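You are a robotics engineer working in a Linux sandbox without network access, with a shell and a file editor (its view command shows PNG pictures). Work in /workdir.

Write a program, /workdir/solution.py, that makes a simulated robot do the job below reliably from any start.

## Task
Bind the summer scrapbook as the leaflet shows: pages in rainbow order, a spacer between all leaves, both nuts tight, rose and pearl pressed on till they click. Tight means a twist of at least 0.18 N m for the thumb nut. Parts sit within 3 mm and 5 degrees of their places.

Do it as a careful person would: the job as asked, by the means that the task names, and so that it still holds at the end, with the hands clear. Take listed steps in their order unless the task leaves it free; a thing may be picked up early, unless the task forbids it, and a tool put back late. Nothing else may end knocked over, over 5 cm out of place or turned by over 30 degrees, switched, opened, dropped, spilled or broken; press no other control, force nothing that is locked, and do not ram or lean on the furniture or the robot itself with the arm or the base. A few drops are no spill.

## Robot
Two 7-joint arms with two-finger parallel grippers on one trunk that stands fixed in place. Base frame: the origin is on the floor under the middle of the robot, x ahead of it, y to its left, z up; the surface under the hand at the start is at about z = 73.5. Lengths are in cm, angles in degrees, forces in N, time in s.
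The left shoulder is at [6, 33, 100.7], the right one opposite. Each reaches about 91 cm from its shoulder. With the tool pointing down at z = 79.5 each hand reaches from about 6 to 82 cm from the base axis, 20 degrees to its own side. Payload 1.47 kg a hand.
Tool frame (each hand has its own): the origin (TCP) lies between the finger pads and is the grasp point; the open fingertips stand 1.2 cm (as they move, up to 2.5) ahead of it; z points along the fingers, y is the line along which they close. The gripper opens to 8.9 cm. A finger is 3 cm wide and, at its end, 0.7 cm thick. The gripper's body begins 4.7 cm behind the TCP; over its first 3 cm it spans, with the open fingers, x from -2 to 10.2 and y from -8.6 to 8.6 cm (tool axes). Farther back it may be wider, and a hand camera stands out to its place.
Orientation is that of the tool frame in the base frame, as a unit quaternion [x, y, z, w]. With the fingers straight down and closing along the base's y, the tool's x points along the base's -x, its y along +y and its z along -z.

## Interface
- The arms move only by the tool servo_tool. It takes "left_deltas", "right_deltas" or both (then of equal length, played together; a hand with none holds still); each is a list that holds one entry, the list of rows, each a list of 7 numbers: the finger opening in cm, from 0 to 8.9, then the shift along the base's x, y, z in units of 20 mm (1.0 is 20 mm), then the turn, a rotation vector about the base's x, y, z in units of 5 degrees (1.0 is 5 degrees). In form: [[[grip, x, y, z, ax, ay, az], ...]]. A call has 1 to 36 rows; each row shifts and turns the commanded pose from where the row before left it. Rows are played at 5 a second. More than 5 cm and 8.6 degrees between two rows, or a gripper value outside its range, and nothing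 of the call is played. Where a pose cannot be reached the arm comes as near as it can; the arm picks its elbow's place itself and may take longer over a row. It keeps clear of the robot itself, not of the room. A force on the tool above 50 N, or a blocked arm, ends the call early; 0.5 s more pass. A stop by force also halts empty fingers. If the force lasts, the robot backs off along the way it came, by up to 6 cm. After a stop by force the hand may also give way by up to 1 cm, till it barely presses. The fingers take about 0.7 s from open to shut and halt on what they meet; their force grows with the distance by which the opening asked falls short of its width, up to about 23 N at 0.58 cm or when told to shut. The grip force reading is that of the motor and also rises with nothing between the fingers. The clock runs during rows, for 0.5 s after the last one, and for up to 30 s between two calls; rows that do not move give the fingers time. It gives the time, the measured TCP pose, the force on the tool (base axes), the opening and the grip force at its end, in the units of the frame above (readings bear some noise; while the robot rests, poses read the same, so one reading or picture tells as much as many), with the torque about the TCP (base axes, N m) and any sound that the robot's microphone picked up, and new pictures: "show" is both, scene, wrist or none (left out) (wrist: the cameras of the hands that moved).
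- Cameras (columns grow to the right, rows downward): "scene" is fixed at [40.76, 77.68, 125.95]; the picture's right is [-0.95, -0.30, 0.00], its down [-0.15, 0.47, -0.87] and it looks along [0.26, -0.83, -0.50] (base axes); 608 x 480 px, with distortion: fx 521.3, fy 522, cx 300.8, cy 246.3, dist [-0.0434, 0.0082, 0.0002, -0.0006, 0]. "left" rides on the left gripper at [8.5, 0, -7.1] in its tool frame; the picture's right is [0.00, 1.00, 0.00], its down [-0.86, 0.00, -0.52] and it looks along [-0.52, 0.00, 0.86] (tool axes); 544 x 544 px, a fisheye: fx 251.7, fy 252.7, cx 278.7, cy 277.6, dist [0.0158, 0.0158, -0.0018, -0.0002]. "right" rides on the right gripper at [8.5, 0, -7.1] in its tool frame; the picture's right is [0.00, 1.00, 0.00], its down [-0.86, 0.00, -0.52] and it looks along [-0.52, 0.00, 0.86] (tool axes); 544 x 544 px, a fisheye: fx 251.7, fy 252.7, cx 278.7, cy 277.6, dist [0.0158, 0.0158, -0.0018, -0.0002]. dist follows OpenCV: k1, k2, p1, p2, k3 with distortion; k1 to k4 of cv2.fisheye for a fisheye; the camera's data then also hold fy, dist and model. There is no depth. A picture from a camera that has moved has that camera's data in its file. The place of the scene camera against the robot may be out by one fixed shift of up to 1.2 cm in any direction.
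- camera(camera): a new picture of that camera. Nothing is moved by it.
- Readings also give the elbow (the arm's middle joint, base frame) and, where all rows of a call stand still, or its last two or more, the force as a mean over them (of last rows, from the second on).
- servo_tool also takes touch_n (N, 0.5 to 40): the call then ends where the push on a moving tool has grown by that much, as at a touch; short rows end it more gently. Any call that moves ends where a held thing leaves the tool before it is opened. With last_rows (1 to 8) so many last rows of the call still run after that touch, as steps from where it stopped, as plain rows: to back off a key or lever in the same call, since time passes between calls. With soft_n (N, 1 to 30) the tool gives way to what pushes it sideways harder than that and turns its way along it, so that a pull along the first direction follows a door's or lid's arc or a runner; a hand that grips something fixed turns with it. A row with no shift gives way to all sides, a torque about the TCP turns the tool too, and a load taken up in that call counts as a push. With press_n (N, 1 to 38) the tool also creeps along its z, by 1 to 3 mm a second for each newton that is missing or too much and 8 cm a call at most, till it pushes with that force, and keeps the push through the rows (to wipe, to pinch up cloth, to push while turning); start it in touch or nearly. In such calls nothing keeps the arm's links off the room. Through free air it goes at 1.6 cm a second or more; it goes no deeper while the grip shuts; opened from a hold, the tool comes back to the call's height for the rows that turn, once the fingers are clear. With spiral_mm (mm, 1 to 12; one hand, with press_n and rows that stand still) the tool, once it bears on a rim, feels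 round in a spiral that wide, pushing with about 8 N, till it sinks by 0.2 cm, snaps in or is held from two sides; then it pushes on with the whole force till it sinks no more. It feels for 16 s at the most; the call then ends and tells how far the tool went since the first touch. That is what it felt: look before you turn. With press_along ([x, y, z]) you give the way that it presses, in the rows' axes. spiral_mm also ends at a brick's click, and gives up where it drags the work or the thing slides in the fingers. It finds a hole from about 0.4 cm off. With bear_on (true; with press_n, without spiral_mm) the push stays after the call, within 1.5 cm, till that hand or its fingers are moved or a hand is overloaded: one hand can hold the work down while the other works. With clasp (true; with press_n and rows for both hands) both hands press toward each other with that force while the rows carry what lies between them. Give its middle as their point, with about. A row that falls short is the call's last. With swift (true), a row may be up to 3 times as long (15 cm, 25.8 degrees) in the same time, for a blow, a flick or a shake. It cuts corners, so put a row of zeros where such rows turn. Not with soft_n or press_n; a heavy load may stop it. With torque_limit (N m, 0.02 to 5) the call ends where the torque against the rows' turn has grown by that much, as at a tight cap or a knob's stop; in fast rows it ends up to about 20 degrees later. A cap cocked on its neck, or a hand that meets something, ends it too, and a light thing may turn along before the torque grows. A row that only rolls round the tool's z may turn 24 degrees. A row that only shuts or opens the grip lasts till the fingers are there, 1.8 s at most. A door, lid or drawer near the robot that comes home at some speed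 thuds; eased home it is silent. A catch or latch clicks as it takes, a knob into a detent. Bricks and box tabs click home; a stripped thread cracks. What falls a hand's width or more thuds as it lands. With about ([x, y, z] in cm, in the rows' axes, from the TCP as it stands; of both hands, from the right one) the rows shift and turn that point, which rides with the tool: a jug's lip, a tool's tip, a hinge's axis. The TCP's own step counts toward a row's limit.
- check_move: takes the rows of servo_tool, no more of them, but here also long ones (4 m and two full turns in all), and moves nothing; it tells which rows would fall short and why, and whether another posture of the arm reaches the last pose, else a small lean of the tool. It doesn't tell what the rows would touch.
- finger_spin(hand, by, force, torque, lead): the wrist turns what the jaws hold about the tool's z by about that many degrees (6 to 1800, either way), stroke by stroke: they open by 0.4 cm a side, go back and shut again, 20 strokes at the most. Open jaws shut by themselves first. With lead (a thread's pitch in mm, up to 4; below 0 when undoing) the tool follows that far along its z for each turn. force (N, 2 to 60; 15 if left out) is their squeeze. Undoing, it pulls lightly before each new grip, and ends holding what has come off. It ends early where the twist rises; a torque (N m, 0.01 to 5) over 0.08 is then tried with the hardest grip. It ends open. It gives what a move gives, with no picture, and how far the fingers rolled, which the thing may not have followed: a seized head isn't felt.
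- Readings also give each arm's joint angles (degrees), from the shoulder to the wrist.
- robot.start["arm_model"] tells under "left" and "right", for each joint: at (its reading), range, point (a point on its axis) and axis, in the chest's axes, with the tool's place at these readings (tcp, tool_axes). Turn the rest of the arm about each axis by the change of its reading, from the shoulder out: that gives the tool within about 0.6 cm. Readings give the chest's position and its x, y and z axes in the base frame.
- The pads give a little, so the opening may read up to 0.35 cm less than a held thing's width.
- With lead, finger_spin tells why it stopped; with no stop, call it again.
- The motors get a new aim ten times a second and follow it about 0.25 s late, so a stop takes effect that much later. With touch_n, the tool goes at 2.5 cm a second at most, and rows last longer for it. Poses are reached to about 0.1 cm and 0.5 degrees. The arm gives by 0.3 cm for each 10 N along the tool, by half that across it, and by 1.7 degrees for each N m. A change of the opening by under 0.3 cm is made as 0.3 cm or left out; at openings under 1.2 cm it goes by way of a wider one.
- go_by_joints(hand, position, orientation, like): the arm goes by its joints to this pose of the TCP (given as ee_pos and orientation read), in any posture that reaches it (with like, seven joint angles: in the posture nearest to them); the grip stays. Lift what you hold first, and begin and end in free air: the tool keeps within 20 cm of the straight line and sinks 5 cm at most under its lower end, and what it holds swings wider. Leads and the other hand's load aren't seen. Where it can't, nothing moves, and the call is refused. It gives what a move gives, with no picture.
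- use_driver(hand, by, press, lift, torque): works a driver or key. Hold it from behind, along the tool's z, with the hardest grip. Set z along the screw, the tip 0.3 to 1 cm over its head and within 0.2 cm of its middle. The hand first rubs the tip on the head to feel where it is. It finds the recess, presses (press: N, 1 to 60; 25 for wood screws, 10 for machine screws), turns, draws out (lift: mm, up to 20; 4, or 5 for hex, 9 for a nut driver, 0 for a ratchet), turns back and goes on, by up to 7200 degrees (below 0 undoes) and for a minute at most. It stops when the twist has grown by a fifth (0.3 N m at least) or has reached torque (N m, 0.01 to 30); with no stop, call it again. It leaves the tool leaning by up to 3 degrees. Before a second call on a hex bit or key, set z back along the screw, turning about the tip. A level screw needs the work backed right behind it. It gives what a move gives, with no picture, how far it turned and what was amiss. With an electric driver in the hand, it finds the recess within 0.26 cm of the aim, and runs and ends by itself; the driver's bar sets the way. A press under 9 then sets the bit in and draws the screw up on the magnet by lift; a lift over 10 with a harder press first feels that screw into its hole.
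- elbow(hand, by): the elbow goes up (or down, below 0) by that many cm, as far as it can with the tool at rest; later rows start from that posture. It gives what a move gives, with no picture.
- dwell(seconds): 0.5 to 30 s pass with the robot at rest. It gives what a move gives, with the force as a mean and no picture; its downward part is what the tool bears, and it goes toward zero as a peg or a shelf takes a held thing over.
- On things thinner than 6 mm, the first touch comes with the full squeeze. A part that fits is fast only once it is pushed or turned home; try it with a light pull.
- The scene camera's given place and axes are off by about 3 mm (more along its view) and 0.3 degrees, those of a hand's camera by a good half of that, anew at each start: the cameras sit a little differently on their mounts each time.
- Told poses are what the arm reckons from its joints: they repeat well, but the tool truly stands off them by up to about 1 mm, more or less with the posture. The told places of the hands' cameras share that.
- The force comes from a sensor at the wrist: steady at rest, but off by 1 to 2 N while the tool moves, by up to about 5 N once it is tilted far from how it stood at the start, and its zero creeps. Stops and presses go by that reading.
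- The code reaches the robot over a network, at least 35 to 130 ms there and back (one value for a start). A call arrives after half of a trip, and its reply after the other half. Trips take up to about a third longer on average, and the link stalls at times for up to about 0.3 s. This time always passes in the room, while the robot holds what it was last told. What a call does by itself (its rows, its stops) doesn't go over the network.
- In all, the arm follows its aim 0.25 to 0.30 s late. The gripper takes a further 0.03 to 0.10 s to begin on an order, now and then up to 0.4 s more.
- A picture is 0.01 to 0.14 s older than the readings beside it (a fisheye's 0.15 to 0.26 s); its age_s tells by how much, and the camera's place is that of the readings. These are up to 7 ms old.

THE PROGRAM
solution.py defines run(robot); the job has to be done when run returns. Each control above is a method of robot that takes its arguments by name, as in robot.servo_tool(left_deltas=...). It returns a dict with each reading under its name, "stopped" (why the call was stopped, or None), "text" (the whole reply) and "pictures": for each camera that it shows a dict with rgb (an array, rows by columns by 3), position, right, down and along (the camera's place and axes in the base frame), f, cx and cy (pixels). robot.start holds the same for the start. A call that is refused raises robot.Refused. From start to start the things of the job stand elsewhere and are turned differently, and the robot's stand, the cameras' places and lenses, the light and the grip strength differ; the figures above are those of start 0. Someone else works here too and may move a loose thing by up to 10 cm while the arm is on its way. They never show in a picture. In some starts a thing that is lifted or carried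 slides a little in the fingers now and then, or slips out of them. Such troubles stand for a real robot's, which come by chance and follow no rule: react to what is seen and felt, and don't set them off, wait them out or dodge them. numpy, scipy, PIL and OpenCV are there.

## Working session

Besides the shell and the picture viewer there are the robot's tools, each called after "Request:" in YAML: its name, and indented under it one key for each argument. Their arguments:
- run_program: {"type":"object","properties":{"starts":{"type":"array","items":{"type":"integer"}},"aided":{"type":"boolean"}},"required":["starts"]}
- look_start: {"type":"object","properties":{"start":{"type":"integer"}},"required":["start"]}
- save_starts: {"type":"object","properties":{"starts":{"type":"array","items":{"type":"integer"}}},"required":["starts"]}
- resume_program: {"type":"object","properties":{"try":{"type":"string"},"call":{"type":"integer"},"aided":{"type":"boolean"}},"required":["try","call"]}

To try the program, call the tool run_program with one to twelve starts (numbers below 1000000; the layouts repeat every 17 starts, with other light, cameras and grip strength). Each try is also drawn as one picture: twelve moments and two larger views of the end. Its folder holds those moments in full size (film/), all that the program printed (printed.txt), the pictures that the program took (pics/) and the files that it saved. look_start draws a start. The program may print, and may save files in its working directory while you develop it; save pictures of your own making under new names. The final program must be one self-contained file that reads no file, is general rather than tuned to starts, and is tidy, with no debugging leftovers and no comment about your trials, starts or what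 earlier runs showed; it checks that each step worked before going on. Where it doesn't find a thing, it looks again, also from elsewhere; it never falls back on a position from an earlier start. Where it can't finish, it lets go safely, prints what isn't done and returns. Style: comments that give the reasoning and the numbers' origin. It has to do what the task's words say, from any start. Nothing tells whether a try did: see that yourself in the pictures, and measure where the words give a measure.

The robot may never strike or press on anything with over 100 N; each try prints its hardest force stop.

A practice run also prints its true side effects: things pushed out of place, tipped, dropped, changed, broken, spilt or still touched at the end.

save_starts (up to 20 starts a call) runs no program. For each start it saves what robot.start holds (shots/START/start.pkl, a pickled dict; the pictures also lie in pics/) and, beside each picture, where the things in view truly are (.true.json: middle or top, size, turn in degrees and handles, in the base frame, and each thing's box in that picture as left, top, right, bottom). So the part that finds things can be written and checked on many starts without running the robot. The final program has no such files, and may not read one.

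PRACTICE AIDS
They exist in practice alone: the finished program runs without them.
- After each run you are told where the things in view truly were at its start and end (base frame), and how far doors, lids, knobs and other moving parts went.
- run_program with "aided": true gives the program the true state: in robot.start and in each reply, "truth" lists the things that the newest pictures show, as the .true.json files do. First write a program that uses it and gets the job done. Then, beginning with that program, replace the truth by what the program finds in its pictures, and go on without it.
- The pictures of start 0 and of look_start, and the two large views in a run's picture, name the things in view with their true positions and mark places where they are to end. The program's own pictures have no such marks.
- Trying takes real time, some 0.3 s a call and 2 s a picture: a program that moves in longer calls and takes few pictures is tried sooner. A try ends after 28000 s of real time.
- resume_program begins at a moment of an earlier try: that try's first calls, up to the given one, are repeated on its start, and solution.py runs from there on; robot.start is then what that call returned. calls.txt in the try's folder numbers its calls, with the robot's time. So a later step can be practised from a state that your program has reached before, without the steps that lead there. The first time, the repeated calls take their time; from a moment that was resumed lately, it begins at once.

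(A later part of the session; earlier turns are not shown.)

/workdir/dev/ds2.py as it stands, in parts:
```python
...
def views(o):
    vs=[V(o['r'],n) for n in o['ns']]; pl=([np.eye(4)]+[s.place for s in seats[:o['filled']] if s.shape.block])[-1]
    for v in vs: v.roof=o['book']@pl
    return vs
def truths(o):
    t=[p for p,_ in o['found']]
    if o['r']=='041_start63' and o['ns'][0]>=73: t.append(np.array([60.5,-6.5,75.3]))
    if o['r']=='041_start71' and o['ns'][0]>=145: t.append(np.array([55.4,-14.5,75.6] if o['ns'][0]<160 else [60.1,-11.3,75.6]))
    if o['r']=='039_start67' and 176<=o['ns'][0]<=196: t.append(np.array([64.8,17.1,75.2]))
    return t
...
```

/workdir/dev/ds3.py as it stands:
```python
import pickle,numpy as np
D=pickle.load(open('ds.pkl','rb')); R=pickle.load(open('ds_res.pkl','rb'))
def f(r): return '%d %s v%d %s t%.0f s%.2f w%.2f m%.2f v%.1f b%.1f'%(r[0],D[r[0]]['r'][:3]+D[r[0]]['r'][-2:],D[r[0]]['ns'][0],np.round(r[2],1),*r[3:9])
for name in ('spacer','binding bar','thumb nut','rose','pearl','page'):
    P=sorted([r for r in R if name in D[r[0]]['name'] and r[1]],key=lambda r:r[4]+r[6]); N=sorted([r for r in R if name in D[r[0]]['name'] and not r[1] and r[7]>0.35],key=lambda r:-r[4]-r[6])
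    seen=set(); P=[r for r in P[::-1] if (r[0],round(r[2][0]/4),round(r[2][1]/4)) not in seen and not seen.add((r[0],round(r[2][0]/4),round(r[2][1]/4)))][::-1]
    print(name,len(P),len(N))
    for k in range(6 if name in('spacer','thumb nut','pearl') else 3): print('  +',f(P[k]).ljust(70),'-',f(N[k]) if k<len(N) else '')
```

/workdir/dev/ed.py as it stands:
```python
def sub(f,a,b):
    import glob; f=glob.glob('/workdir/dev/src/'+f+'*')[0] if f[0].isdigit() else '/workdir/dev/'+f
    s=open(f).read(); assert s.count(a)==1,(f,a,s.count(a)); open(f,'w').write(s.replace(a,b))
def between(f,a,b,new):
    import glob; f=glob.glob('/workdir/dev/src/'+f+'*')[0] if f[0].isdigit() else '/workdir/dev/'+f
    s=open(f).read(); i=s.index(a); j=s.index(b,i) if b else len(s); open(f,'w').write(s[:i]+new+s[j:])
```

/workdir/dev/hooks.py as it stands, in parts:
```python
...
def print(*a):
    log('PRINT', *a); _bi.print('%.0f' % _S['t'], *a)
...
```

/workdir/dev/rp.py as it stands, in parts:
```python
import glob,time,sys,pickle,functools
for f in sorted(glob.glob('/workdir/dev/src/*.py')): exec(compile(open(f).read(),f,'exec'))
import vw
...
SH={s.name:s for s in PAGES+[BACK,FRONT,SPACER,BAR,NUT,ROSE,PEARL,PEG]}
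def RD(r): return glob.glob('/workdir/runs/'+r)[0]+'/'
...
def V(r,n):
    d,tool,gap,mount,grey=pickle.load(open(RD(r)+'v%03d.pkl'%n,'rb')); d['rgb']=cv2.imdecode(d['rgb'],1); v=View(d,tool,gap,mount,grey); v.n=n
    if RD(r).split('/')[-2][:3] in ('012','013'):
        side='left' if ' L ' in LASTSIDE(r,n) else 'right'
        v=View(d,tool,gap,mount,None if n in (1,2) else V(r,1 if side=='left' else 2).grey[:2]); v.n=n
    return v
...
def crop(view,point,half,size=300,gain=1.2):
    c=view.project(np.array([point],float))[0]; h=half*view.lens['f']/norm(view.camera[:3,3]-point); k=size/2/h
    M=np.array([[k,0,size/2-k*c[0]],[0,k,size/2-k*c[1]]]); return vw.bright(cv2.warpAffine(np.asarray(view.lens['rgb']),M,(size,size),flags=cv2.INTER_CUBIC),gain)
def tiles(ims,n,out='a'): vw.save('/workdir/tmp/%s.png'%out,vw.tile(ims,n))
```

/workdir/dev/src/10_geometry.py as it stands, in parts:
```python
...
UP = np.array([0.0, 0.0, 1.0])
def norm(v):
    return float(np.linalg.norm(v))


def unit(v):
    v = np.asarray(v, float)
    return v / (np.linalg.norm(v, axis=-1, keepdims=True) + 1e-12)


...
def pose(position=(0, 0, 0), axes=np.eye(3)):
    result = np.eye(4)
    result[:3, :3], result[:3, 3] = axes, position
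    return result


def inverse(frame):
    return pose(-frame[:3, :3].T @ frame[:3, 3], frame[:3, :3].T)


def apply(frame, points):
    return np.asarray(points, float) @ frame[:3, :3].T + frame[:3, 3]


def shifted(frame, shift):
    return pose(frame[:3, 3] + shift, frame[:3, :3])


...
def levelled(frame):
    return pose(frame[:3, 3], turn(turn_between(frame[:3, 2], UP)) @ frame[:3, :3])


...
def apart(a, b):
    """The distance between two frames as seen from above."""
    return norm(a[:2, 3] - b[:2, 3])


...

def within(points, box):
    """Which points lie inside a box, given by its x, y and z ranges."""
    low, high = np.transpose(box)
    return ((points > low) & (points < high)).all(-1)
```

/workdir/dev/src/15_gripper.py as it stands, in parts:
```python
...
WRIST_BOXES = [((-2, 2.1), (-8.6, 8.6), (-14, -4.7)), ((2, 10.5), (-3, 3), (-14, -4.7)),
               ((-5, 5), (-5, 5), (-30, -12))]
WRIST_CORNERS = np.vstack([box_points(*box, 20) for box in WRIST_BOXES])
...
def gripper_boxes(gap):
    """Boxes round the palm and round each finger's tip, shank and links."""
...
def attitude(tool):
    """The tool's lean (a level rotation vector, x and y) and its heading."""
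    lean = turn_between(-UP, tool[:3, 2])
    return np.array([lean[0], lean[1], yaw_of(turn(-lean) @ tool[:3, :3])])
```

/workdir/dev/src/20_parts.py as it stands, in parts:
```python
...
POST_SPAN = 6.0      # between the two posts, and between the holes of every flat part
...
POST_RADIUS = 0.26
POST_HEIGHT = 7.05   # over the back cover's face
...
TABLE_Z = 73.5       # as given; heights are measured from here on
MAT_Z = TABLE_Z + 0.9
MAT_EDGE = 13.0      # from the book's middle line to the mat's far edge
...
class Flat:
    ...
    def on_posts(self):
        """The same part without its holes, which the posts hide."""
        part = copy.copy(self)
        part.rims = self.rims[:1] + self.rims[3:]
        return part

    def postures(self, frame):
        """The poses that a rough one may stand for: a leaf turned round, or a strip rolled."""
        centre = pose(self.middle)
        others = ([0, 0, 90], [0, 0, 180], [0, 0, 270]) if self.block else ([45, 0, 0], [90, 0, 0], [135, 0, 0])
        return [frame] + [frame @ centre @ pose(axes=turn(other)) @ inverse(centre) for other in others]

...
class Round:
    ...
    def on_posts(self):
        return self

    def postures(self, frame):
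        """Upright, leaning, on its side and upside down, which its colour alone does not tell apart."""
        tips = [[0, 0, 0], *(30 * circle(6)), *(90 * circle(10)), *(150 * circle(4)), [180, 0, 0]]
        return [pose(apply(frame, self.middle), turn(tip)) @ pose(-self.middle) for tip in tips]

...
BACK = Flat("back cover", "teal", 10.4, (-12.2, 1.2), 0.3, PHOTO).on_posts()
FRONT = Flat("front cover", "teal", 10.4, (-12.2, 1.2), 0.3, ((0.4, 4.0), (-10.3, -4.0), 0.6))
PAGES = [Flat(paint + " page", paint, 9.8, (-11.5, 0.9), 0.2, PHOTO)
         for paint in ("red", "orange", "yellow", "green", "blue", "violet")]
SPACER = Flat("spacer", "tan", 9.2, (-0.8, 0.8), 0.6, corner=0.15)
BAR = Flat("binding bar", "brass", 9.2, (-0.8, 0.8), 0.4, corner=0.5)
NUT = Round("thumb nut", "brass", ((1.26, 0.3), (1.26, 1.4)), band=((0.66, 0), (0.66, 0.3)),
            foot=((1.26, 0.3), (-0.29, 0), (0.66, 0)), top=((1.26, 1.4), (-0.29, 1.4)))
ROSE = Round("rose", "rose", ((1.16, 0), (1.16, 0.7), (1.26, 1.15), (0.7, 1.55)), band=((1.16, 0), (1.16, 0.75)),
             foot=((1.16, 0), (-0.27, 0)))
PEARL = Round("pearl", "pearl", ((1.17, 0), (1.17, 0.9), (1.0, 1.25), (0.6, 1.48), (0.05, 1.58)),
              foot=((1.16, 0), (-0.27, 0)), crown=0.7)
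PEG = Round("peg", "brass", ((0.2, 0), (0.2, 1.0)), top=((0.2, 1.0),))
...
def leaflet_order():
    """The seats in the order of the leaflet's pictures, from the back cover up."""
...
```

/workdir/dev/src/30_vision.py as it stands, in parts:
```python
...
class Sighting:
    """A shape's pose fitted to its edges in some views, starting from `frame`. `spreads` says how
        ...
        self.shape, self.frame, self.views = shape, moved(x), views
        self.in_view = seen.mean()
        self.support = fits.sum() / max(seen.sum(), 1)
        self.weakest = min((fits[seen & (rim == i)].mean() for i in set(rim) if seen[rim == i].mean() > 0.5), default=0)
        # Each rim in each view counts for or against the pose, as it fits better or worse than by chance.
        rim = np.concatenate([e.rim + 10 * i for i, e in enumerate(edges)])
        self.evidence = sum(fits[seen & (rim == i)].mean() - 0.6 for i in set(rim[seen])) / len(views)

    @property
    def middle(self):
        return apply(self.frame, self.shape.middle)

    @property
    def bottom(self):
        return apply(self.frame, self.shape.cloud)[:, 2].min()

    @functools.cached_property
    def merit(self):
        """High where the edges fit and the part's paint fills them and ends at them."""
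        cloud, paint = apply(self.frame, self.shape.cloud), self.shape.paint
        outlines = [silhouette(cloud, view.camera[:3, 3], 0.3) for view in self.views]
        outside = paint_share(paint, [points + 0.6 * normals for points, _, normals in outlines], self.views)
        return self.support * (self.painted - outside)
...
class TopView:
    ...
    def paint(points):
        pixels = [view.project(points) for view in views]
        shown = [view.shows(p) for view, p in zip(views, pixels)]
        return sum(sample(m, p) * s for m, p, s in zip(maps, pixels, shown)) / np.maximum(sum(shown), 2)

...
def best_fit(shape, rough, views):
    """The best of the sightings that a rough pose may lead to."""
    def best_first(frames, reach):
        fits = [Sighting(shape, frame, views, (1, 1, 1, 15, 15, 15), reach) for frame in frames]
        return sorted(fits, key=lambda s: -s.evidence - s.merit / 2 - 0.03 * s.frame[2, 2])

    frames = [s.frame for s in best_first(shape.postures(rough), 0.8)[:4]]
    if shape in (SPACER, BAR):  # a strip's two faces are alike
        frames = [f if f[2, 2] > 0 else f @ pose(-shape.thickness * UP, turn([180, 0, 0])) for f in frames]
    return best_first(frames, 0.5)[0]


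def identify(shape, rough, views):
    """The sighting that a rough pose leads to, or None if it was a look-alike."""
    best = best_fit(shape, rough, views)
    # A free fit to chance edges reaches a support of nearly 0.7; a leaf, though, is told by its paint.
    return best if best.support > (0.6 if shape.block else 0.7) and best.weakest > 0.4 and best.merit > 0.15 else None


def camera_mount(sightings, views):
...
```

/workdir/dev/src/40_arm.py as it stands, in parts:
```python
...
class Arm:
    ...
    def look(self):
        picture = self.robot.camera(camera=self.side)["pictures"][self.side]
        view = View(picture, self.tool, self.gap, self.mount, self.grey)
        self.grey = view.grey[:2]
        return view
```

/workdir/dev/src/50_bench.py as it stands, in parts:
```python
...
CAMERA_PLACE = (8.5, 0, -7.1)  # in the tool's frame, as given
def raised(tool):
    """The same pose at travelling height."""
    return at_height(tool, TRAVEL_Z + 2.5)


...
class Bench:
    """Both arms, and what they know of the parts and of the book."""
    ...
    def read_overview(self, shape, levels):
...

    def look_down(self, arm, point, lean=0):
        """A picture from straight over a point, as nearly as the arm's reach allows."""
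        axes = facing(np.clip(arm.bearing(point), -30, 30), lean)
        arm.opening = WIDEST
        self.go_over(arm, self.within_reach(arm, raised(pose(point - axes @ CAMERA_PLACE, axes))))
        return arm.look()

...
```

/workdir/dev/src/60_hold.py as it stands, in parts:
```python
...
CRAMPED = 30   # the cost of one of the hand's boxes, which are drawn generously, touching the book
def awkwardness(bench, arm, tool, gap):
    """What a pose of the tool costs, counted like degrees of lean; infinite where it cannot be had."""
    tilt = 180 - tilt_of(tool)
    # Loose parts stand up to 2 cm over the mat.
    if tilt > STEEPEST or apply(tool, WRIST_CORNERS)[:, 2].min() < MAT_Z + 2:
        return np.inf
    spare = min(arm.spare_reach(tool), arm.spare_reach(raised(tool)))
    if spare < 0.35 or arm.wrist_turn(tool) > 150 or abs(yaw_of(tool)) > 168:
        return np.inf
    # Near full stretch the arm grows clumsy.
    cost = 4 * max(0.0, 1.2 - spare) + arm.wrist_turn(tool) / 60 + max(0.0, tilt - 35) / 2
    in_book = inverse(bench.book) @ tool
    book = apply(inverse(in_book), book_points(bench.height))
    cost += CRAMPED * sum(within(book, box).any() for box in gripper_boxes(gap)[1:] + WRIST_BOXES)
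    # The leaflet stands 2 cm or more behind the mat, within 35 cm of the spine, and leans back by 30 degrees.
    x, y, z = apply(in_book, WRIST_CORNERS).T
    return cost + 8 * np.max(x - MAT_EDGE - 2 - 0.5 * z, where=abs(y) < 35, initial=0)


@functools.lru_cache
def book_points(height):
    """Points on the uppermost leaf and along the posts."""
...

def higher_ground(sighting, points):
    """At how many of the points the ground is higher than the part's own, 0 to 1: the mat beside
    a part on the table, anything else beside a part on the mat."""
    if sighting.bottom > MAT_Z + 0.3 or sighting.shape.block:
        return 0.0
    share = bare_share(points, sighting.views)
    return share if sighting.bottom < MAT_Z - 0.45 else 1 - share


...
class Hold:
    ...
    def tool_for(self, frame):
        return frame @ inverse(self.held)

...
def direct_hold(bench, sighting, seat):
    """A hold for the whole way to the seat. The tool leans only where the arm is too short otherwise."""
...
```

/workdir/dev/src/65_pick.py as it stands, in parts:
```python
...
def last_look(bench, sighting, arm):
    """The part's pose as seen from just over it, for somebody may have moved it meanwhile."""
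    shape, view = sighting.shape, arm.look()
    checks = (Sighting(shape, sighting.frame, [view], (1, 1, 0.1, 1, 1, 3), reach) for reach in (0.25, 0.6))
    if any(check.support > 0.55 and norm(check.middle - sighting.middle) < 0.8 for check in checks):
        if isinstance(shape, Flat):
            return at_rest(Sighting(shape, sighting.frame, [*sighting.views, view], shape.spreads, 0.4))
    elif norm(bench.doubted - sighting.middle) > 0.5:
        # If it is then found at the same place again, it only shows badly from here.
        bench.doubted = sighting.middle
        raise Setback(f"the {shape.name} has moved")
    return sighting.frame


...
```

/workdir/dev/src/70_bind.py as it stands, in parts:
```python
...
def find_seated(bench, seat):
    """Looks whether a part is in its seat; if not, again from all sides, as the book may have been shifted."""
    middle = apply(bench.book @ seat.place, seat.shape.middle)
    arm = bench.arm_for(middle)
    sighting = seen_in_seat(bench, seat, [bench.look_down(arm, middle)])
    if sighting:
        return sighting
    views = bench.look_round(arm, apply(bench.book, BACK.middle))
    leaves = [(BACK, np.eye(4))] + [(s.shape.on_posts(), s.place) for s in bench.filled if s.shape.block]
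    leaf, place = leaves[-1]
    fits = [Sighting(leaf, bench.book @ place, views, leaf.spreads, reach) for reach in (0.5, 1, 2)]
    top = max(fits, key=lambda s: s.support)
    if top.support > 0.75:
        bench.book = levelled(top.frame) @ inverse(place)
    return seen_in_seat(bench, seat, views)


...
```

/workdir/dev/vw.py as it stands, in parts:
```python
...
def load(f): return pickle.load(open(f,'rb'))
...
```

```bash
cd /workdir/dev; python - <<'EOF'
from ed import *
sub('30','''    frames = [s.frame for s in best_first(shape.postures(rough), 0.8)[:4]]
''','''    # The paint shows best on the lit upper side, so a rough pose tends to hover over the mat.
    frames = shape.postures(rough)
    drops = [apply(frame, shape.cloud)[:, 2].min() - MAT_Z for frame in frames]
    frames += [shifted(frame, -drop * UP) for frame, drop in zip(frames, drops) if 0.2 < drop < 2]
    frames = [s.frame for s in best_first(frames, 0.8)[:4]]
''')
EOF
time OMP_NUM_THREADS=1 timeout 570 python ds2.py 3; python ds3.py
```

```text
spacer 14 79
  + 128 04163 v103 [60.4 -7.  75.5] t79 s0.81 w0.69 m0.26 v0.8 b74.6       - 135 04163 v147 [67.5 21.7 73.9] t87 s0.93 w0.74 m0.41 v0.4 b72.0
  + 133 04163 v137 [60.4 -6.9 75.4] t89 s0.74 w0.72 m0.49 v0.6 b74.4       - 57 03967 v92 [57.2  4.9 74.9] t74 s0.77 w0.12 m0.29 v0.9 b73.8
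  + 131 04163 v126 [60.4 -6.9 75.3] t83 s0.85 w0.82 m0.39 v0.8 b74.4       - 186 04186 v80 [52.2 38.2 74. ] t82 s0.76 w0.40 m0.24 v0.8 b72.0
  + 127 04163 v97 [60.5 -6.2 75.4] t87 s0.94 w0.87 m0.37 v0.6 b74.5        - 186 04186 v80 [52.2 21.2 74.6] t80 s0.75 w0.68 m0.23 v0.5 b73.5
  + 140 04163 v172 [60.5 -6.2 75.2] t87 s0.87 w0.85 m0.55 v0.9 b74.3       - 186 04186 v80 [52.3 30.8 74.4] t87 s0.71 w0.44 m0.25 v1.0 b72.8
  + 139 04163 v167 [60.4 -6.8 75.2] t89 s0.94 w0.95 m0.50 v0.5 b74.4       - 135 04163 v147 [68.4 13.6 72.3] t67 s0.66 w0.00 m0.28 v0.4 b68.0
binding bar 17 12
  + 73 03967 v181 [64.6 16.9 75.3] t90 s0.90 w0.57 m0.43 v1.0 b74.5        - 78 03967 v209 [67.  -7.6 76.6] t60 s0.87 w0.83 m0.17 v0.7 b75.7
  + 76 03967 v196 [64.6 16.9 75.3] t90 s0.89 w0.57 m0.44 v1.0 b74.5        - 30 03757 v109 [71.3  4.7 78.8] t34 s0.70 w0.69 m0.15 v0.4 b75.9
  + 72 03967 v176 [64.7 16.8 75.4] t89 s0.88 w0.67 m0.45 v1.0 b74.5        - 72 03967 v176 [82.6 21.8 74.2] t55 s0.49 w0.00 m0.36 v0.4 b70.2
thumb nut 49 15
  + 0 03044 v4 [67.7  2.3 75.8] t90 s0.75 w0.75 m0.45 v1.0 b74.5           - 105 04067 v202 [81.5 16.6 75.2] t1 s1.00 w1.00 m0.82 v1.0 b74.5
  + 144 04164 v129 [61.  28.5 75.1] t177 s0.76 w0.40 m0.48 v1.0 b74.3      - 21 03755 v216 [60.1 14.2 75. ] t1 s1.00 w1.00 m0.72 v1.0 b74.3
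  + 116 04067 v285 [55.8  9.4 75.7] t84 s0.79 w0.57 m0.47 v1.0 b74.4       - 180 04174 v181 [ 65.9 -10.8  75.3] t168 s0.82 w0.59 m0.61 v0.8 b74.3
  + 1 03044 v9 [67.7  2.2 75.8] t93 s0.84 w0.72 m0.48 v1.0 b74.5           - 111 04067 v241 [56.   9.5 75.9] t87 s0.83 w0.65 m0.59 v1.0 b74.6
  + 143 04164 v123 [74.  29.1 75. ] t175 s0.78 w0.50 m0.57 v1.0 b74.2      - 111 04067 v241 [56.   9.2 75.9] t94 s0.71 w0.47 m0.50 v1.0 b74.6
  + 109 04067 v231 [56.   9.5 75.8] t88 s0.80 w0.55 m0.56 v1.0 b74.5       - 120 04067 v326 [57.   9.7 75.7] t102 s0.68 w0.53 m0.50 v1.0 b74.3
rose 15 6
  + 36 03865 v124 [ 80.3 -33.1  74.7] t35 s0.84 w0.84 m0.69 v1.0 b73.4     - 102 04067 v179 [59.8  7.8 75.6] t88 s0.89 w0.87 m0.79 v1.0 b74.4
  + 33 03859 v112 [ 78.4 -24.3  75.3] t5 s0.83 w0.83 m0.73 v1.0 b74.4      - 102 04067 v179 [60.   7.8 76. ] t138 s0.59 w0.52 m0.44 v1.0 b74.9
  + 103 04067 v184 [59.7  8.  75.6] t85 s0.82 w0.81 m0.75 v1.0 b74.4       - 102 04067 v179 [59.7  8.1 75.7] t23 s0.55 w0.55 m0.42 v1.0 b74.5
pearl 40 70
  + 157 04171 v192 [ 60.1 -11.1  75.9] t40 s0.69 w0.69 m0.49 v0.9 b74.6    - 189 04192 v122 [ 85.5 -17.2  75. ] t93 s0.62 w0.57 m0.14 v0.7 b73.8
  + 155 04171 v170 [ 60.2 -10.8  75.6] t89 s0.85 w0.78 m0.35 v0.8 b74.5    - 156 04171 v183 [ 45.1 -27.1  76.2] t4 s0.56 w0.00 m0.19 v0.4 b75.3
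  + 25 03756 v139 [ 67.3 -30.9  75.6] t92 s0.83 w0.57 m0.45 v1.0 b74.4     - 156 04171 v183 [ 43.8 -29.1  74.8] t45 s0.54 w0.00 m0.21 v0.4 b73.4
  + 156 04171 v183 [ 60.2 -10.8  75.6] t90 s0.88 w0.78 m0.43 v0.6 b74.5    - 165 04171 v237 [ 60.  -64.6  83.4] t82 s0.61 w0.55 m0.13 v0.4 b82.2
  + 153 04171 v160 [ 60.2 -10.8  75.7] t89 s0.90 w0.88 m0.42 v0.8 b74.6    - 189 04192 v122 [ 69.2 -15.8  81.2] t27 s0.53 w0.53 m0.19 v0.9 b80.0
  + 154 04171 v165 [ 60.2 -10.8  75.7] t90 s0.88 w0.86 m0.47 v0.9 b74.5    - 12 03339 v38 [ 44.9 -55.3  80.8] t22 s0.53 w0.00 m0.18 v0.5 b79.7
page 9 0
  + 2 03145 v0 [ 60.5 -10.9  78.8] t59 s0.83 w0.72 m0.51 v0.9 b74.5        - 
  + 27 03757 v26 [ 62.9 -17.2  79.2] t38 s0.94 w0.90 m0.64 v1.0 b74.5      - 
  + 13 03752 v73 [62.4 13.4 77.2] t24 s0.95 w0.93 m0.69 v1.0 b74.4         - 
real	3m35.651s
user	7m0.762s
sys	0m0.383s
```

```bash
cd /workdir/dev; python - <<'EOF'
from ed import *
sub('30','''    best = best_fit(shape, rough, views)
    # A free fit to chance edges reaches a support of nearly 0.7; a leaf, though, is told by its paint.
    return best if best.support > (0.6 if shape.block else 0.7) and best.weakest > 0.4 and best.merit > 0.15 else None
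''','''    best = best_fit(shape, rough, views)
    # A free fit to chance edges reaches a support of nearly 0.7; a leaf, though, is told by its paint.
    fits = best.support > (0.6 if shape.block else 0.7) and best.weakest > 0.35 and best.merit > 0.25
    return best if fits and best.in_view > 0.45 and best.bottom > TABLE_Z - 0.4 else None
''')
sub('50','''    @property
    def clicks(self):''','''    @property
    def uppermost(self):
        """The book's uppermost leaf and its place."""
        return ([(BACK, np.eye(4))] + [(s.shape.on_posts(), s.place) for s in self.filled if s.shape.block])[-1]

    @property
    def clicks(self):''')
sub('50','''    def look_down(self, arm, point, lean=0):''','''    def look(self, arm):
        view = arm.look()
        view.roof = None if self.book is None else self.book @ self.uppermost[1]
        return view

    def look_down(self, arm, point, lean=0):''')
sub('50','''raised(pose(point - axes @ CAMERA_PLACE, axes))))
        return arm.look()''','''raised(pose(point - axes @ CAMERA_PLACE, axes))))
        return self.look(arm)''')
sub('65','''    shape, view = sighting.shape, arm.look()''','''    shape, view = sighting.shape, bench.look(arm)''')
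sub('70','''    leaves = [(BACK, np.eye(4))] + [(s.shape.on_posts(), s.place) for s in bench.filled if s.shape.block]
    leaf, place = leaves[-1]
''','''    leaf, place = bench.uppermost
''')
EOF
cat > t14.py <<'EOF'
import sys,glob
src=sys.argv[1]
exec(open('rp.py').read().replace('dev/src/','dev/%s/'%src))
st=pickle.load(open('/workdir/shots/16/start.pkl','rb'))
class R: start=st
out={}
for r in ('041_start62','041_start63','041_start71','041_start74','041_start83','041_start86'):
    b=Bench(R); b.book=pickle.load(open(RD(r)+'state_0.pkl','rb'))['book']; b.overview=[V(r,i) for i in range(4)]
    for sh in PAGES[::2]+[BACK,FRONT,SPACER,BAR,NUT,ROSE,PEARL]:
        L=b.read_overview(sh,(1.0,)); print(r[-2:],sh.name,len(L),' '.join('%.2f'%s.merit for s in L))
EOF
(OMP_NUM_THREADS=1 python t14.py src > /tmp/new.txt &  OMP_NUM_THREADS=1 python t14.py src_bak4 > /tmp/old.txt; wait); paste /tmp/old.txt /tmp/new.txt | column -t -s$'\t' | cut -c1-150
```

```text
bash: column: command not found
```

```bash
paste -d'|' /tmp/old.txt /tmp/new.txt | sed 's/|[0-9]* [a-z ]*/ | /' | cut -c1-130
```

```text
62 red page 1 0.88 | 1 0.90
62 yellow page 1 0.81 | 1 0.83
62 blue page 1 0.79 | 1 0.80
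62 back cover 2 0.88 0.62 | 2 0.88 0.62
62 front cover 2 0.85 0.61 | 2 0.85 0.61
62 spacer 7 0.95 0.94 0.93 0.92 0.95 0.96 0.95 | 7 0.95 0.94 0.93 0.92 0.95 0.96 0.95
62 binding bar 4 0.71 0.54 0.43 0.43 | 4 0.71 0.52 0.46 0.40
62 thumb nut 2 0.89 0.87 | 2 0.89 0.87
62 rose 1 0.75 | 1 0.75
62 pearl 1 0.55 | 1 0.57
63 red page 1 0.87 | 1 0.88
63 yellow page 1 0.78 | 1 0.79
63 blue page 1 0.83 | 1 0.85
63 back cover 1 0.89 | 1 0.89
63 front cover 2 0.87 0.59 | 2 0.87 0.59
63 spacer 7 0.96 0.96 0.96 0.97 0.96 0.94 0.93 | 7 0.96 0.96 0.96 0.97 0.96 0.94 0.93
63 binding bar 1 0.83 | 1 0.83
63 thumb nut 2 0.91 0.91 | 2 0.91 0.91
63 rose 1 0.87 | 1 0.87
63 pearl 1 0.73 | 1 0.74
71 red page 1 0.89 | 1 0.92
71 yellow page 1 0.81 | 1 0.82
71 blue page 1 0.83 | 1 0.83
71 back cover 1 0.91 | 1 0.91
71 front cover 1 0.90 | 1 0.90
71 spacer 7 0.98 0.97 0.98 0.98 0.97 0.96 0.96 | 7 0.98 0.97 0.98 0.98 0.97 0.96 0.96
71 binding bar 3 0.86 0.50 0.50 | 2 0.86 0.50
71 thumb nut 2 0.90 0.91 | 2 0.90 0.91
71 rose 1 0.90 | 1 0.90
71 pearl 1 0.79 | 1 0.78
74 red page 1 0.88 | 1 0.89
74 yellow page 1 0.79 | 1 0.82
74 blue page 1 0.80 | 1 0.82
74 back cover 1 0.91 | 1 0.92
74 front cover 1 0.89 | 1 0.89
74 spacer 7 0.97 0.98 0.98 0.98 0.97 0.96 0.95 | 7 0.97 0.98 0.98 0.98 0.97 0.96 0.95
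74 binding bar 2 0.62 0.56 | 2 0.62 0.54
74 thumb nut 2 0.92 0.95 | 2 0.92 0.95
74 rose 1 0.96 | 1 0.96
74 pearl 1 0.84 | 1 0.83
83 red page 1 0.89 | 1 0.92
83 yellow page 1 0.79 | 1 0.80
83 blue page 1 0.81 | 1 0.82
83 back cover 1 0.91 | 1 0.92
83 front cover 1 0.92 | 1 0.92
83 spacer 7 0.97 0.96 0.97 0.97 0.98 0.98 0.98 | 7 0.97 0.96 0.97 0.97 0.98 0.98 0.98
83 binding bar 2 0.93 0.54 | 2 0.94 0.53
83 thumb nut 2 0.92 0.86 | 2 0.92 0.86
83 rose 1 0.72 | 1 0.72
83 pearl 1 0.94 | 1 0.93
86 red page 1 0.90 | 1 0.91
86 yellow page 1 0.77 | 1 0.77
86 blue page 1 0.82 | 1 0.85
86 back cover 1 0.91 | 1 0.91
86 front cover 1 0.92 | 1 0.92
86 spacer 7 0.97 0.97 0.96 0.96 0.96 0.97 0.98 | 7 0.97 0.97 0.96 0.96 0.96 0.97 0.98
86 binding bar 3 0.67 0.55 0.40 | 3 0.67 0.53 0.43
86 thumb nut 2 0.81 0.90 | 2 0.81 0.90
86 rose 1 0.92 | 1 0.92
86 pearl 1 0.92 | 1 0.91
```

```bash
cd /workdir/dev; cat > t13.py <<'EOF'
from rp import *
p=np.array([65.9,-10.8,75.3])
tiles([crop(V('041_start74',n),p,7,380) for n in (117,119,120,121,122,123)],3)
EOF
python t13.py; grep -n "look v11[67]\|look v12[2-3]" ../runs/041_start74/log.txt; awk '/look v121/{f=1} f{print} /look v128/{exit}' ../runs/041_start74/log.txt | grep -v identify | cut -c1-230 | head -24
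```

```text
789: 774.6   look v116 look_down<look_round
797: 783.3   look v117 look_down<look_round
817: 812.8   look v122 look_down<look_round
819: 814.2   look v123 look_down<look_round
 790.9   look v121 look_down<look_round
 790.9     spot thumb nut 117 ['[ 65.8 -10.4  75.6] 0.50'] 0.1s
 790.9   hold righting_hold<fetch thumb nut right w 2.52 cost 373.7+10.2 CRAMPED from [ 65.85 -10.61  77.53] [ 18.   2. -85.] to [58.34 -1.39 76.14] [  5. -54.   5.] tilt 149>77 1.4s
 805.3 #449 R command<move  [ 65.87 -10.59  86.76] rv[17.9  1.6] yaw -85.3 e[7.3  9.79 0.03][ 11.7  16.7 -97.8] F [0.4, 0.1, 0.3] Tz 0.01 gap 3.57 0.1   
 808.2 #450 R command<feel  [ 65.83 -10.44  82.  ] rv[17.9  1.5] yaw -85.0 e[-0.03  0.16 -4.75][ 0.  -0.1  0.1] F [-0.5, 1.3, -0.4] Tz 0.03 gap 3.57 0.1 STOP stopped in row 12 (right hand): the force on the tool changed by as much
 808.2 PRINT something is in the way over the thumb nut
 812.8 #451 R command<move  [ 58.98 -11.82  86.8 ] rv[ 0.  -0.1] yaw 22.0 e[-6.85 -1.38  4.8 ][-11.1 -17.9 106. ] F [0.8, -0.1, 0.0] Tz 0.0 gap 8.84 0.1   
 812.8   look v122 look_down<look_round
 814.2 #453 R command<move  [ 66.86 -11.4   86.85] rv[ 0.  -0.1] yaw 19.9 e[7.9  0.33 0.07][ 0.  -0.1 -2.1] F [0.4, -0.5, 0.4] Tz -0.01 gap 8.84 0.0   
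 814.2   look v123 look_down<look_round
 816.0 #455 R command<move  [59.48 -2.66 86.81] rv[-0.2 -0.1] yaw 29.4 e[-7.37  8.69  0.01][-0.2  0.   9.7] F [0.5, -0.4, -0.1] Tz 0.01 gap 8.84 0.0   
 816.0   look v124 look_down<look_round
 817.8 #457 R command<move  [ 51.61 -10.62  86.72] rv[ 10.8 -22.4] yaw 26.3 e[-7.85 -7.96 -0.06][ 11.5 -22.   -3.2] F [0.3, -0.2, -0.9] Tz 0.02 gap 8.84 0.1   
 817.8   look v125 look_down<look_round
 820.6 #459 R command<move  [ 58.55 -20.43  86.78] rv[0.1 0.1] yaw 13.6 e[ 6.94 -9.86  0.05][ -8.3  23.7 -12.5] F [0.7, -0.8, -0.1] Tz 0.0 gap 8.84 0.2   
 820.6   look v126 look_down<look_round
 820.6     spot thumb nut 122 ['[ 65.8 -10.7  75. ] 0.69'] 0.1s
 820.6   hold righting_hold<fetch thumb nut right w 2.57 cost 506.4+0.8 CRAMPED from [ 65.71 -11.29  77.47] [35. -8. 78.] to [59.86  0.38 77.36] [-25. -10.  82.] tilt 170>109 1.9s
 836.6 #461 R command<move  [ 65.68 -11.32  86.79] rv[35.2 -7.7] yaw 77.7 e[7.12 9.11 0.02][ 27.1 -26.7  61.9] F [0.6, -0.2, -0.3] Tz 0.04 gap 3.68 0.0   
 838.5 #462 R command<feel  [ 65.65 -11.31  84.3 ] rv[35.2 -7.7] yaw 77.6 e[-0.05 -0.01 -2.47][ 0.   0.  -0.1] F [0.5, -0.1, 0.3] Tz 0.06 gap 3.68 0.1 STOP stopped in row 7 (right hand): the force on the tool changed by as much as
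 838.5 PRINT something is in the way over the thumb nut
 842.0 #463 R command<move  [ 59.   -11.67  86.76] rv[-0.1  0.1] yaw 21.9 e[-6.65 -0.36  2.46][-28.8  24.2 -53.8] F [0.8, -0.5, -0.3] Tz -0.01 gap 8.84 0.2   
 842.0   look v127 look_down<look_round
 843.5 #465 R command<move  [ 66.82 -11.34  86.77] rv[ 0. -0.] yaw 19.5 e[7.84 0.31 0.02][ 0.1 -0.  -2.5] F [0.5, -0.4, -0.3] Tz 0.01 gap 8.84 0.1   
```

View /workdir/tmp/a.png

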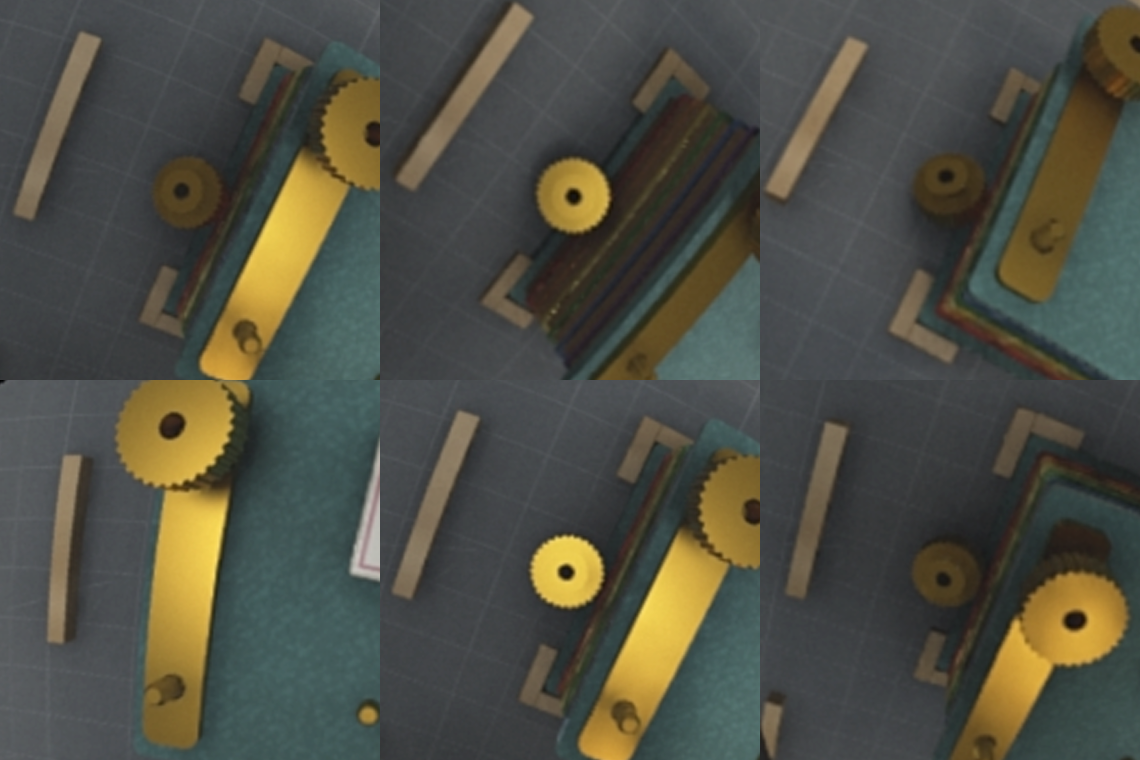

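```bash
cd /workdir/dev; python - <<'EOF'
from ed import *
sub('10','''def within(points, box):
    """Which points lie inside a box, given by its x, y and z ranges."""
    low, high = np.transpose(box)
    return ((points > low) & (points < high)).all(-1)
''','''def within(points, box):
    """Which points lie inside a box, given by its range along each axis."""
    low, high = np.transpose(box)
    return ((points > low) & (points < high)).all(-1)


def overlap(boxes, frame, others):
    """How deep any of the boxes reaches into any of the others, which are given in `frame`; below 0
    they are apart. Two boxes that are apart are so along an edge of one, or across an edge of each."""
    axes = frame[:3, :3].T
    ways = np.vstack([np.eye(3), axes, *np.cross(np.eye(3)[:, None], axes)])
    ways = unit(ways[np.linalg.norm(ways, axis=1) > 0.01]).T
    distances = abs((np.mean(boxes, 2)[:, None] - apply(frame, np.mean(others, 2))) @ ways)
    widths = (np.ptp(boxes, 2) @ abs(ways))[:, None] + np.ptp(others, 2) @ abs(axes @ ways)
    return (widths / 2 - distances).min(2).max()
''')
sub('50','''    @property
    def clicks(self):''','''    @property
    def bulk(self):
        """Boxes round the stack, the posts and what is fastened on top. The fingertips may touch the
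        stack's upper face, so its box ends a little under that."""
        spread = np.array([-1, 1])
        boxes = [(BACK.xs, BACK.ys, (-2, self.height - 0.6))]
        boxes += [(x + POST_RADIUS * spread, POST_RADIUS * spread, (0, POST_HEIGHT)) for x in POST_SPAN / 2 * spread]
        return boxes + [seat.place[:3, 3:] + (seat.shape.xs, seat.shape.ys, seat.shape.zs)
                        for seat in self.filled if isinstance(seat.shape, Round)]

    @property
    def clicks(self):''')
between('60','''    in_book = inverse(bench.book) @ tool
    book = apply''','''def higher_ground''','''    in_book = inverse(bench.book) @ tool
    # The hand's boxes are drawn 1 to 3 mm too large, and the book's place is known to about 1 mm.
    depth = overlap(bench.bulk, in_book, gripper_boxes(gap)[1:] + WRIST_BOXES)
    cost += np.inf if depth > 0.25 else CRAMPED * max(0.0, depth + 0.1) / 0.2
    # The leaflet stands 2 cm or more behind the mat, within 35 cm of the spine, and leans back by 30 degrees.
    x, y, z = apply(in_book, WRIST_CORNERS).T
    return cost + 8 * np.max(x - MAT_EDGE - 2 - 0.5 * z, where=abs(y) < 35, initial=0)


''')
EOF
cat > t15.py <<'EOF'
import sys,glob
src=sys.argv[1]
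exec(open('rp.py').read().replace('dev/src/','dev/%s/'%src))
st=pickle.load(open('/workdir/shots/16/start.pkl','rb'))
class R: start=st
for r in sorted(glob.glob('/workdir/runs/041_start*[0-9]'))+sorted(glob.glob('/workdir/runs/038_start*[0-9]')):
    r=r.split('/')[-1]
    b=Bench(R); b.book=pickle.load(open(RD(r)+'state_0.pkl','rb'))['book']; b.overview=[V(r,i) for i in range(4)]
    try: L=pickle.load(open('/tmp/leads_%s.pkl'%r,'rb'))
    except FileNotFoundError:
        L={n:[(s.frame,s.views[0].n) for s in b.read_overview(sh,(1.0,))] for n,sh in SH.items() if sh not in (BACK,PEG)}; pickle.dump(L,open('/tmp/leads_%s.pkl'%r,'wb'))
    for k,seat in enumerate(leaflet_order()):
        s=Sighting.__new__(Sighting); s.shape=seat.shape; f,n=L[seat.shape.name].pop(0); s.frame=levelled(f); s.views=[V(r,n)]
        s.frame=shifted(s.frame,UP*(0.4+MAT_Z-s.bottom)*(s.bottom<MAT_Z+0.4))
        t=time.time(); h=direct_hold(b,s,seat); b.filled.append(seat)
        print(r[-2:],k,seat.shape.name,h and (h.arm.side,'%.0f'%h.cost,np.round(attitude(h.tool_for(h.goal))),bool(h.cramped)))
EOF
OMP_NUM_THREADS=1 python t15.py src_bak4 > /tmp/old.txt; time OMP_NUM_THREADS=1 python t15.py src > /tmp/new.txt; wc -l /tmp/new.txt; diff /tmp/old.txt /tmp/new.txt | grep '^[<>]' | sed 's/array//' | head -60
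```

```text
361 /tmp/new.txt
< 62 0 spacer ('left', '7', ([-0., -6., -0.]), False)
> 62 0 spacer ('left', '12', ([-0., -3., -0.]), False)
< 62 17 rose ('right', '10', ([-2.,  6., 15.]), False)
< 62 18 pearl ('right', '0', ([ 0.,  0., 15.]), False)
> 62 17 rose ('right', '10', ([ 0.,  6., -0.]), False)
> 62 18 pearl ('right', '0', ([ 0.,  0., -0.]), False)
< 63 17 rose ('right', '5', ([ 1., -3., 30.]), False)
< 63 18 pearl ('right', '0', ([-0.,  0., 30.]), False)
> 63 17 rose ('right', '5', ([ 2., -2., 45.]), False)
> 63 18 pearl ('right', '1', ([-0.,  0., -0.]), False)
< 64 18 pearl ('right', '3', ([ 2., -3., 30.]), False)
> 64 18 pearl ('right', '3', ([ 0., -3.,  0.]), False)
< 68 17 rose ('right', '2', ([ 0.,  0., 30.]), False)
< 68 18 pearl ('right', '8', ([ 3., -5., 30.]), False)
> 68 17 rose ('right', '2', ([ 0.,  0., 45.]), False)
> 68 18 pearl ('right', '8', ([ 0., -6.,  0.]), False)
< 71 17 rose ('right', '3', ([-0.,  0., 30.]), False)
< 71 18 pearl ('right', '0', ([-0.,  0., 15.]), False)
< 74 0 spacer ('left', '19', ([  0., -12.,   0.]), False)
> 71 17 rose ('right', '3', ([-0.,  0., 45.]), False)
> 71 18 pearl ('right', '0', ([-0.,  0., -0.]), False)
> 74 0 spacer ('left', '24', ([  0., -15.,   0.]), False)
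< 74 17 rose ('right', '0', ([ 0.,  0., 15.]), False)
< 74 18 pearl ('right', '0', ([ 0.,  0., 15.]), False)
< 78 0 spacer ('left', '10', ([ 0., -9.,  1.]), False)
> 74 17 rose ('right', '0', ([0., 0., 0.]), False)
> 74 18 pearl ('right', '0', ([0., 0., 0.]), False)
> 78 0 spacer ('left', '15', ([ 0., -9.,  1.]), False)
< 78 18 pearl ('right', '14', ([  3., -12.,  16.]), False)
> 78 18 pearl ('right', '14', ([  0., -12.,   1.]), False)
< 83 17 rose ('right', '15', ([-6., 10., 30.]), False)
< 83 18 pearl ('right', '5', ([ 1., -3., 15.]), False)
< 84 0 spacer ('left', '11', ([ 0., -9.,  0.]), False)
> 83 17 rose ('right', '15', ([-0., 12.,  0.]), False)
> 83 18 pearl ('right', '5', ([ 0., -3.,  0.]), False)
> 84 0 spacer ('left', '22', ([ 0., -9.,  0.]), False)
< 84 17 rose ('right', '11', ([ 2., -9., 15.]), False)
< 84 18 pearl ('right', '9', ([ 2., -9., 15.]), False)
> 84 17 rose ('right', '11', ([ 0., -9.,  0.]), False)
> 84 18 pearl ('right', '9', ([ 0., -9.,  0.]), False)
< 86 17 rose ('right', '7', ([ 3., -5., 30.]), False)
< 86 18 pearl ('right', '11', ([-4.,  8., 30.]), False)
> 86 17 rose ('right', '7', ([ 4., -4., 45.]), False)
> 86 18 pearl ('right', '12', ([ 0.,  9., -0.]), False)
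< 87 17 rose ('right', '3', ([ 2., -3., 30.]), False)
< 87 18 pearl ('right', '17', ([-3., 12., 15.]), False)
< 92 0 spacer ('left', '7', ([ 0., -6.,  0.]), False)
> 87 17 rose ('right', '3', ([ 2., -2., 45.]), False)
> 87 18 pearl ('right', '18', ([  0., -15.,   0.]), False)
> 92 0 spacer ('left', '12', ([ 0., -3.,  0.]), False)
< 92 17 rose ('right', '3', ([ 1., -3., 15.]), False)
< 92 18 pearl ('right', '0', ([ 0.,  0., 15.]), False)
> 92 17 rose ('right', '3', ([ 0., -3.,  0.]), False)
> 92 18 pearl ('right', '0', ([0., 0., 0.]), False)
< 59 17 rose ('right', '9', ([-3.,  5., 30.]), False)
< 59 18 pearl ('right', '5', ([ 0.,  0., 15.]), False)
< 60 0 spacer ('left', '7', ([ 0., -6.,  0.]), False)
> 59 17 rose ('right', '10', ([ 0.,  6., -0.]), False)
> 59 18 pearl ('right', '5', ([ 0.,  0., -0.]), False)
> 60 0 spacer ('left', '12', ([ 0., -3.,  0.]), False)
real	0m12.019s
user	0m11.905s
sys	0m0.104s
```

```bash
cd /workdir/dev; python - <<'EOF'
from ed import *
between('50','''        spread = np.array([-1, 1])''','''    @property
    def clicks''','''        columns = [((x, 0, 0), POST_RADIUS, POST_HEIGHT) for x in (-POST_SPAN / 2, POST_SPAN / 2)]
        columns += [(s.place[:3, 3], s.shape.radius, s.shape.zs[1]) for s in self.filled if isinstance(s.shape, Round)]
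        half = np.array([-0.8, 0.8])  # of a square that stands for a circle of radius 1
        return [(BACK.xs, BACK.ys, (-2, self.height - 0.6))] + [(x + radius * half, y + radius * half, (z, z + height))
                                                                for (x, y, z), radius, height in columns]

''')
EOF
OMP_NUM_THREADS=1 python t15.py src > /tmp/new.txt;  diff /tmp/old.txt /tmp/new.txt | grep '^[<>]' | sed 's/array//' | head -60; grep -c None /tmp/new.txt;  grep True /tmp/new.txt
```

```text
< 62 0 spacer ('left', '7', ([-0., -6., -0.]), False)
> 62 0 spacer ('left', '12', ([-0., -3., -0.]), False)
< 74 0 spacer ('left', '19', ([  0., -12.,   0.]), False)
> 74 0 spacer ('left', '22', ([  0., -15.,   0.]), False)
< 78 0 spacer ('left', '10', ([ 0., -9.,  1.]), False)
> 78 0 spacer ('left', '15', ([ 0., -9.,  1.]), False)
< 83 17 rose ('right', '15', ([-6., 10., 30.]), False)
> 83 17 rose ('right', '15', ([-3., 12., 15.]), False)
< 84 0 spacer ('left', '11', ([ 0., -9.,  0.]), False)
> 84 0 spacer ('left', '21', ([ 0., -9.,  0.]), False)
< 86 18 pearl ('right', '11', ([-4.,  8., 30.]), False)
> 86 18 pearl ('right', '12', ([-2.,  9., 15.]), False)
< 87 18 pearl ('right', '17', ([-3., 12., 15.]), False)
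< 92 0 spacer ('left', '7', ([ 0., -6.,  0.]), False)
> 87 18 pearl ('right', '18', ([  4., -14.,  15.]), False)
> 92 0 spacer ('left', '12', ([ 0., -3.,  0.]), False)
< 60 0 spacer ('left', '7', ([ 0., -6.,  0.]), False)
> 60 0 spacer ('left', '12', ([ 0., -3.,  0.]), False)
< 61 0 spacer ('left', '11', ([ 0., -9.,  0.]), False)
> 61 0 spacer ('left', '21', ([ 0., -9.,  0.]), False)
< 65 17 rose ('right', '12', ([-5.,  8., 30.]), False)
> 65 17 rose ('right', '12', ([-2.,  9., 15.]), False)
< 66 17 rose ('right', '15', ([-6., 10., 30.]), False)
> 66 17 rose ('right', '15', ([-3., 12., 15.]), False)
< 67 0 spacer ('left', '11', ([ 0., -9.,  0.]), False)
> 67 0 spacer ('left', '21', ([ 0., -9.,  0.]), False)
0
```

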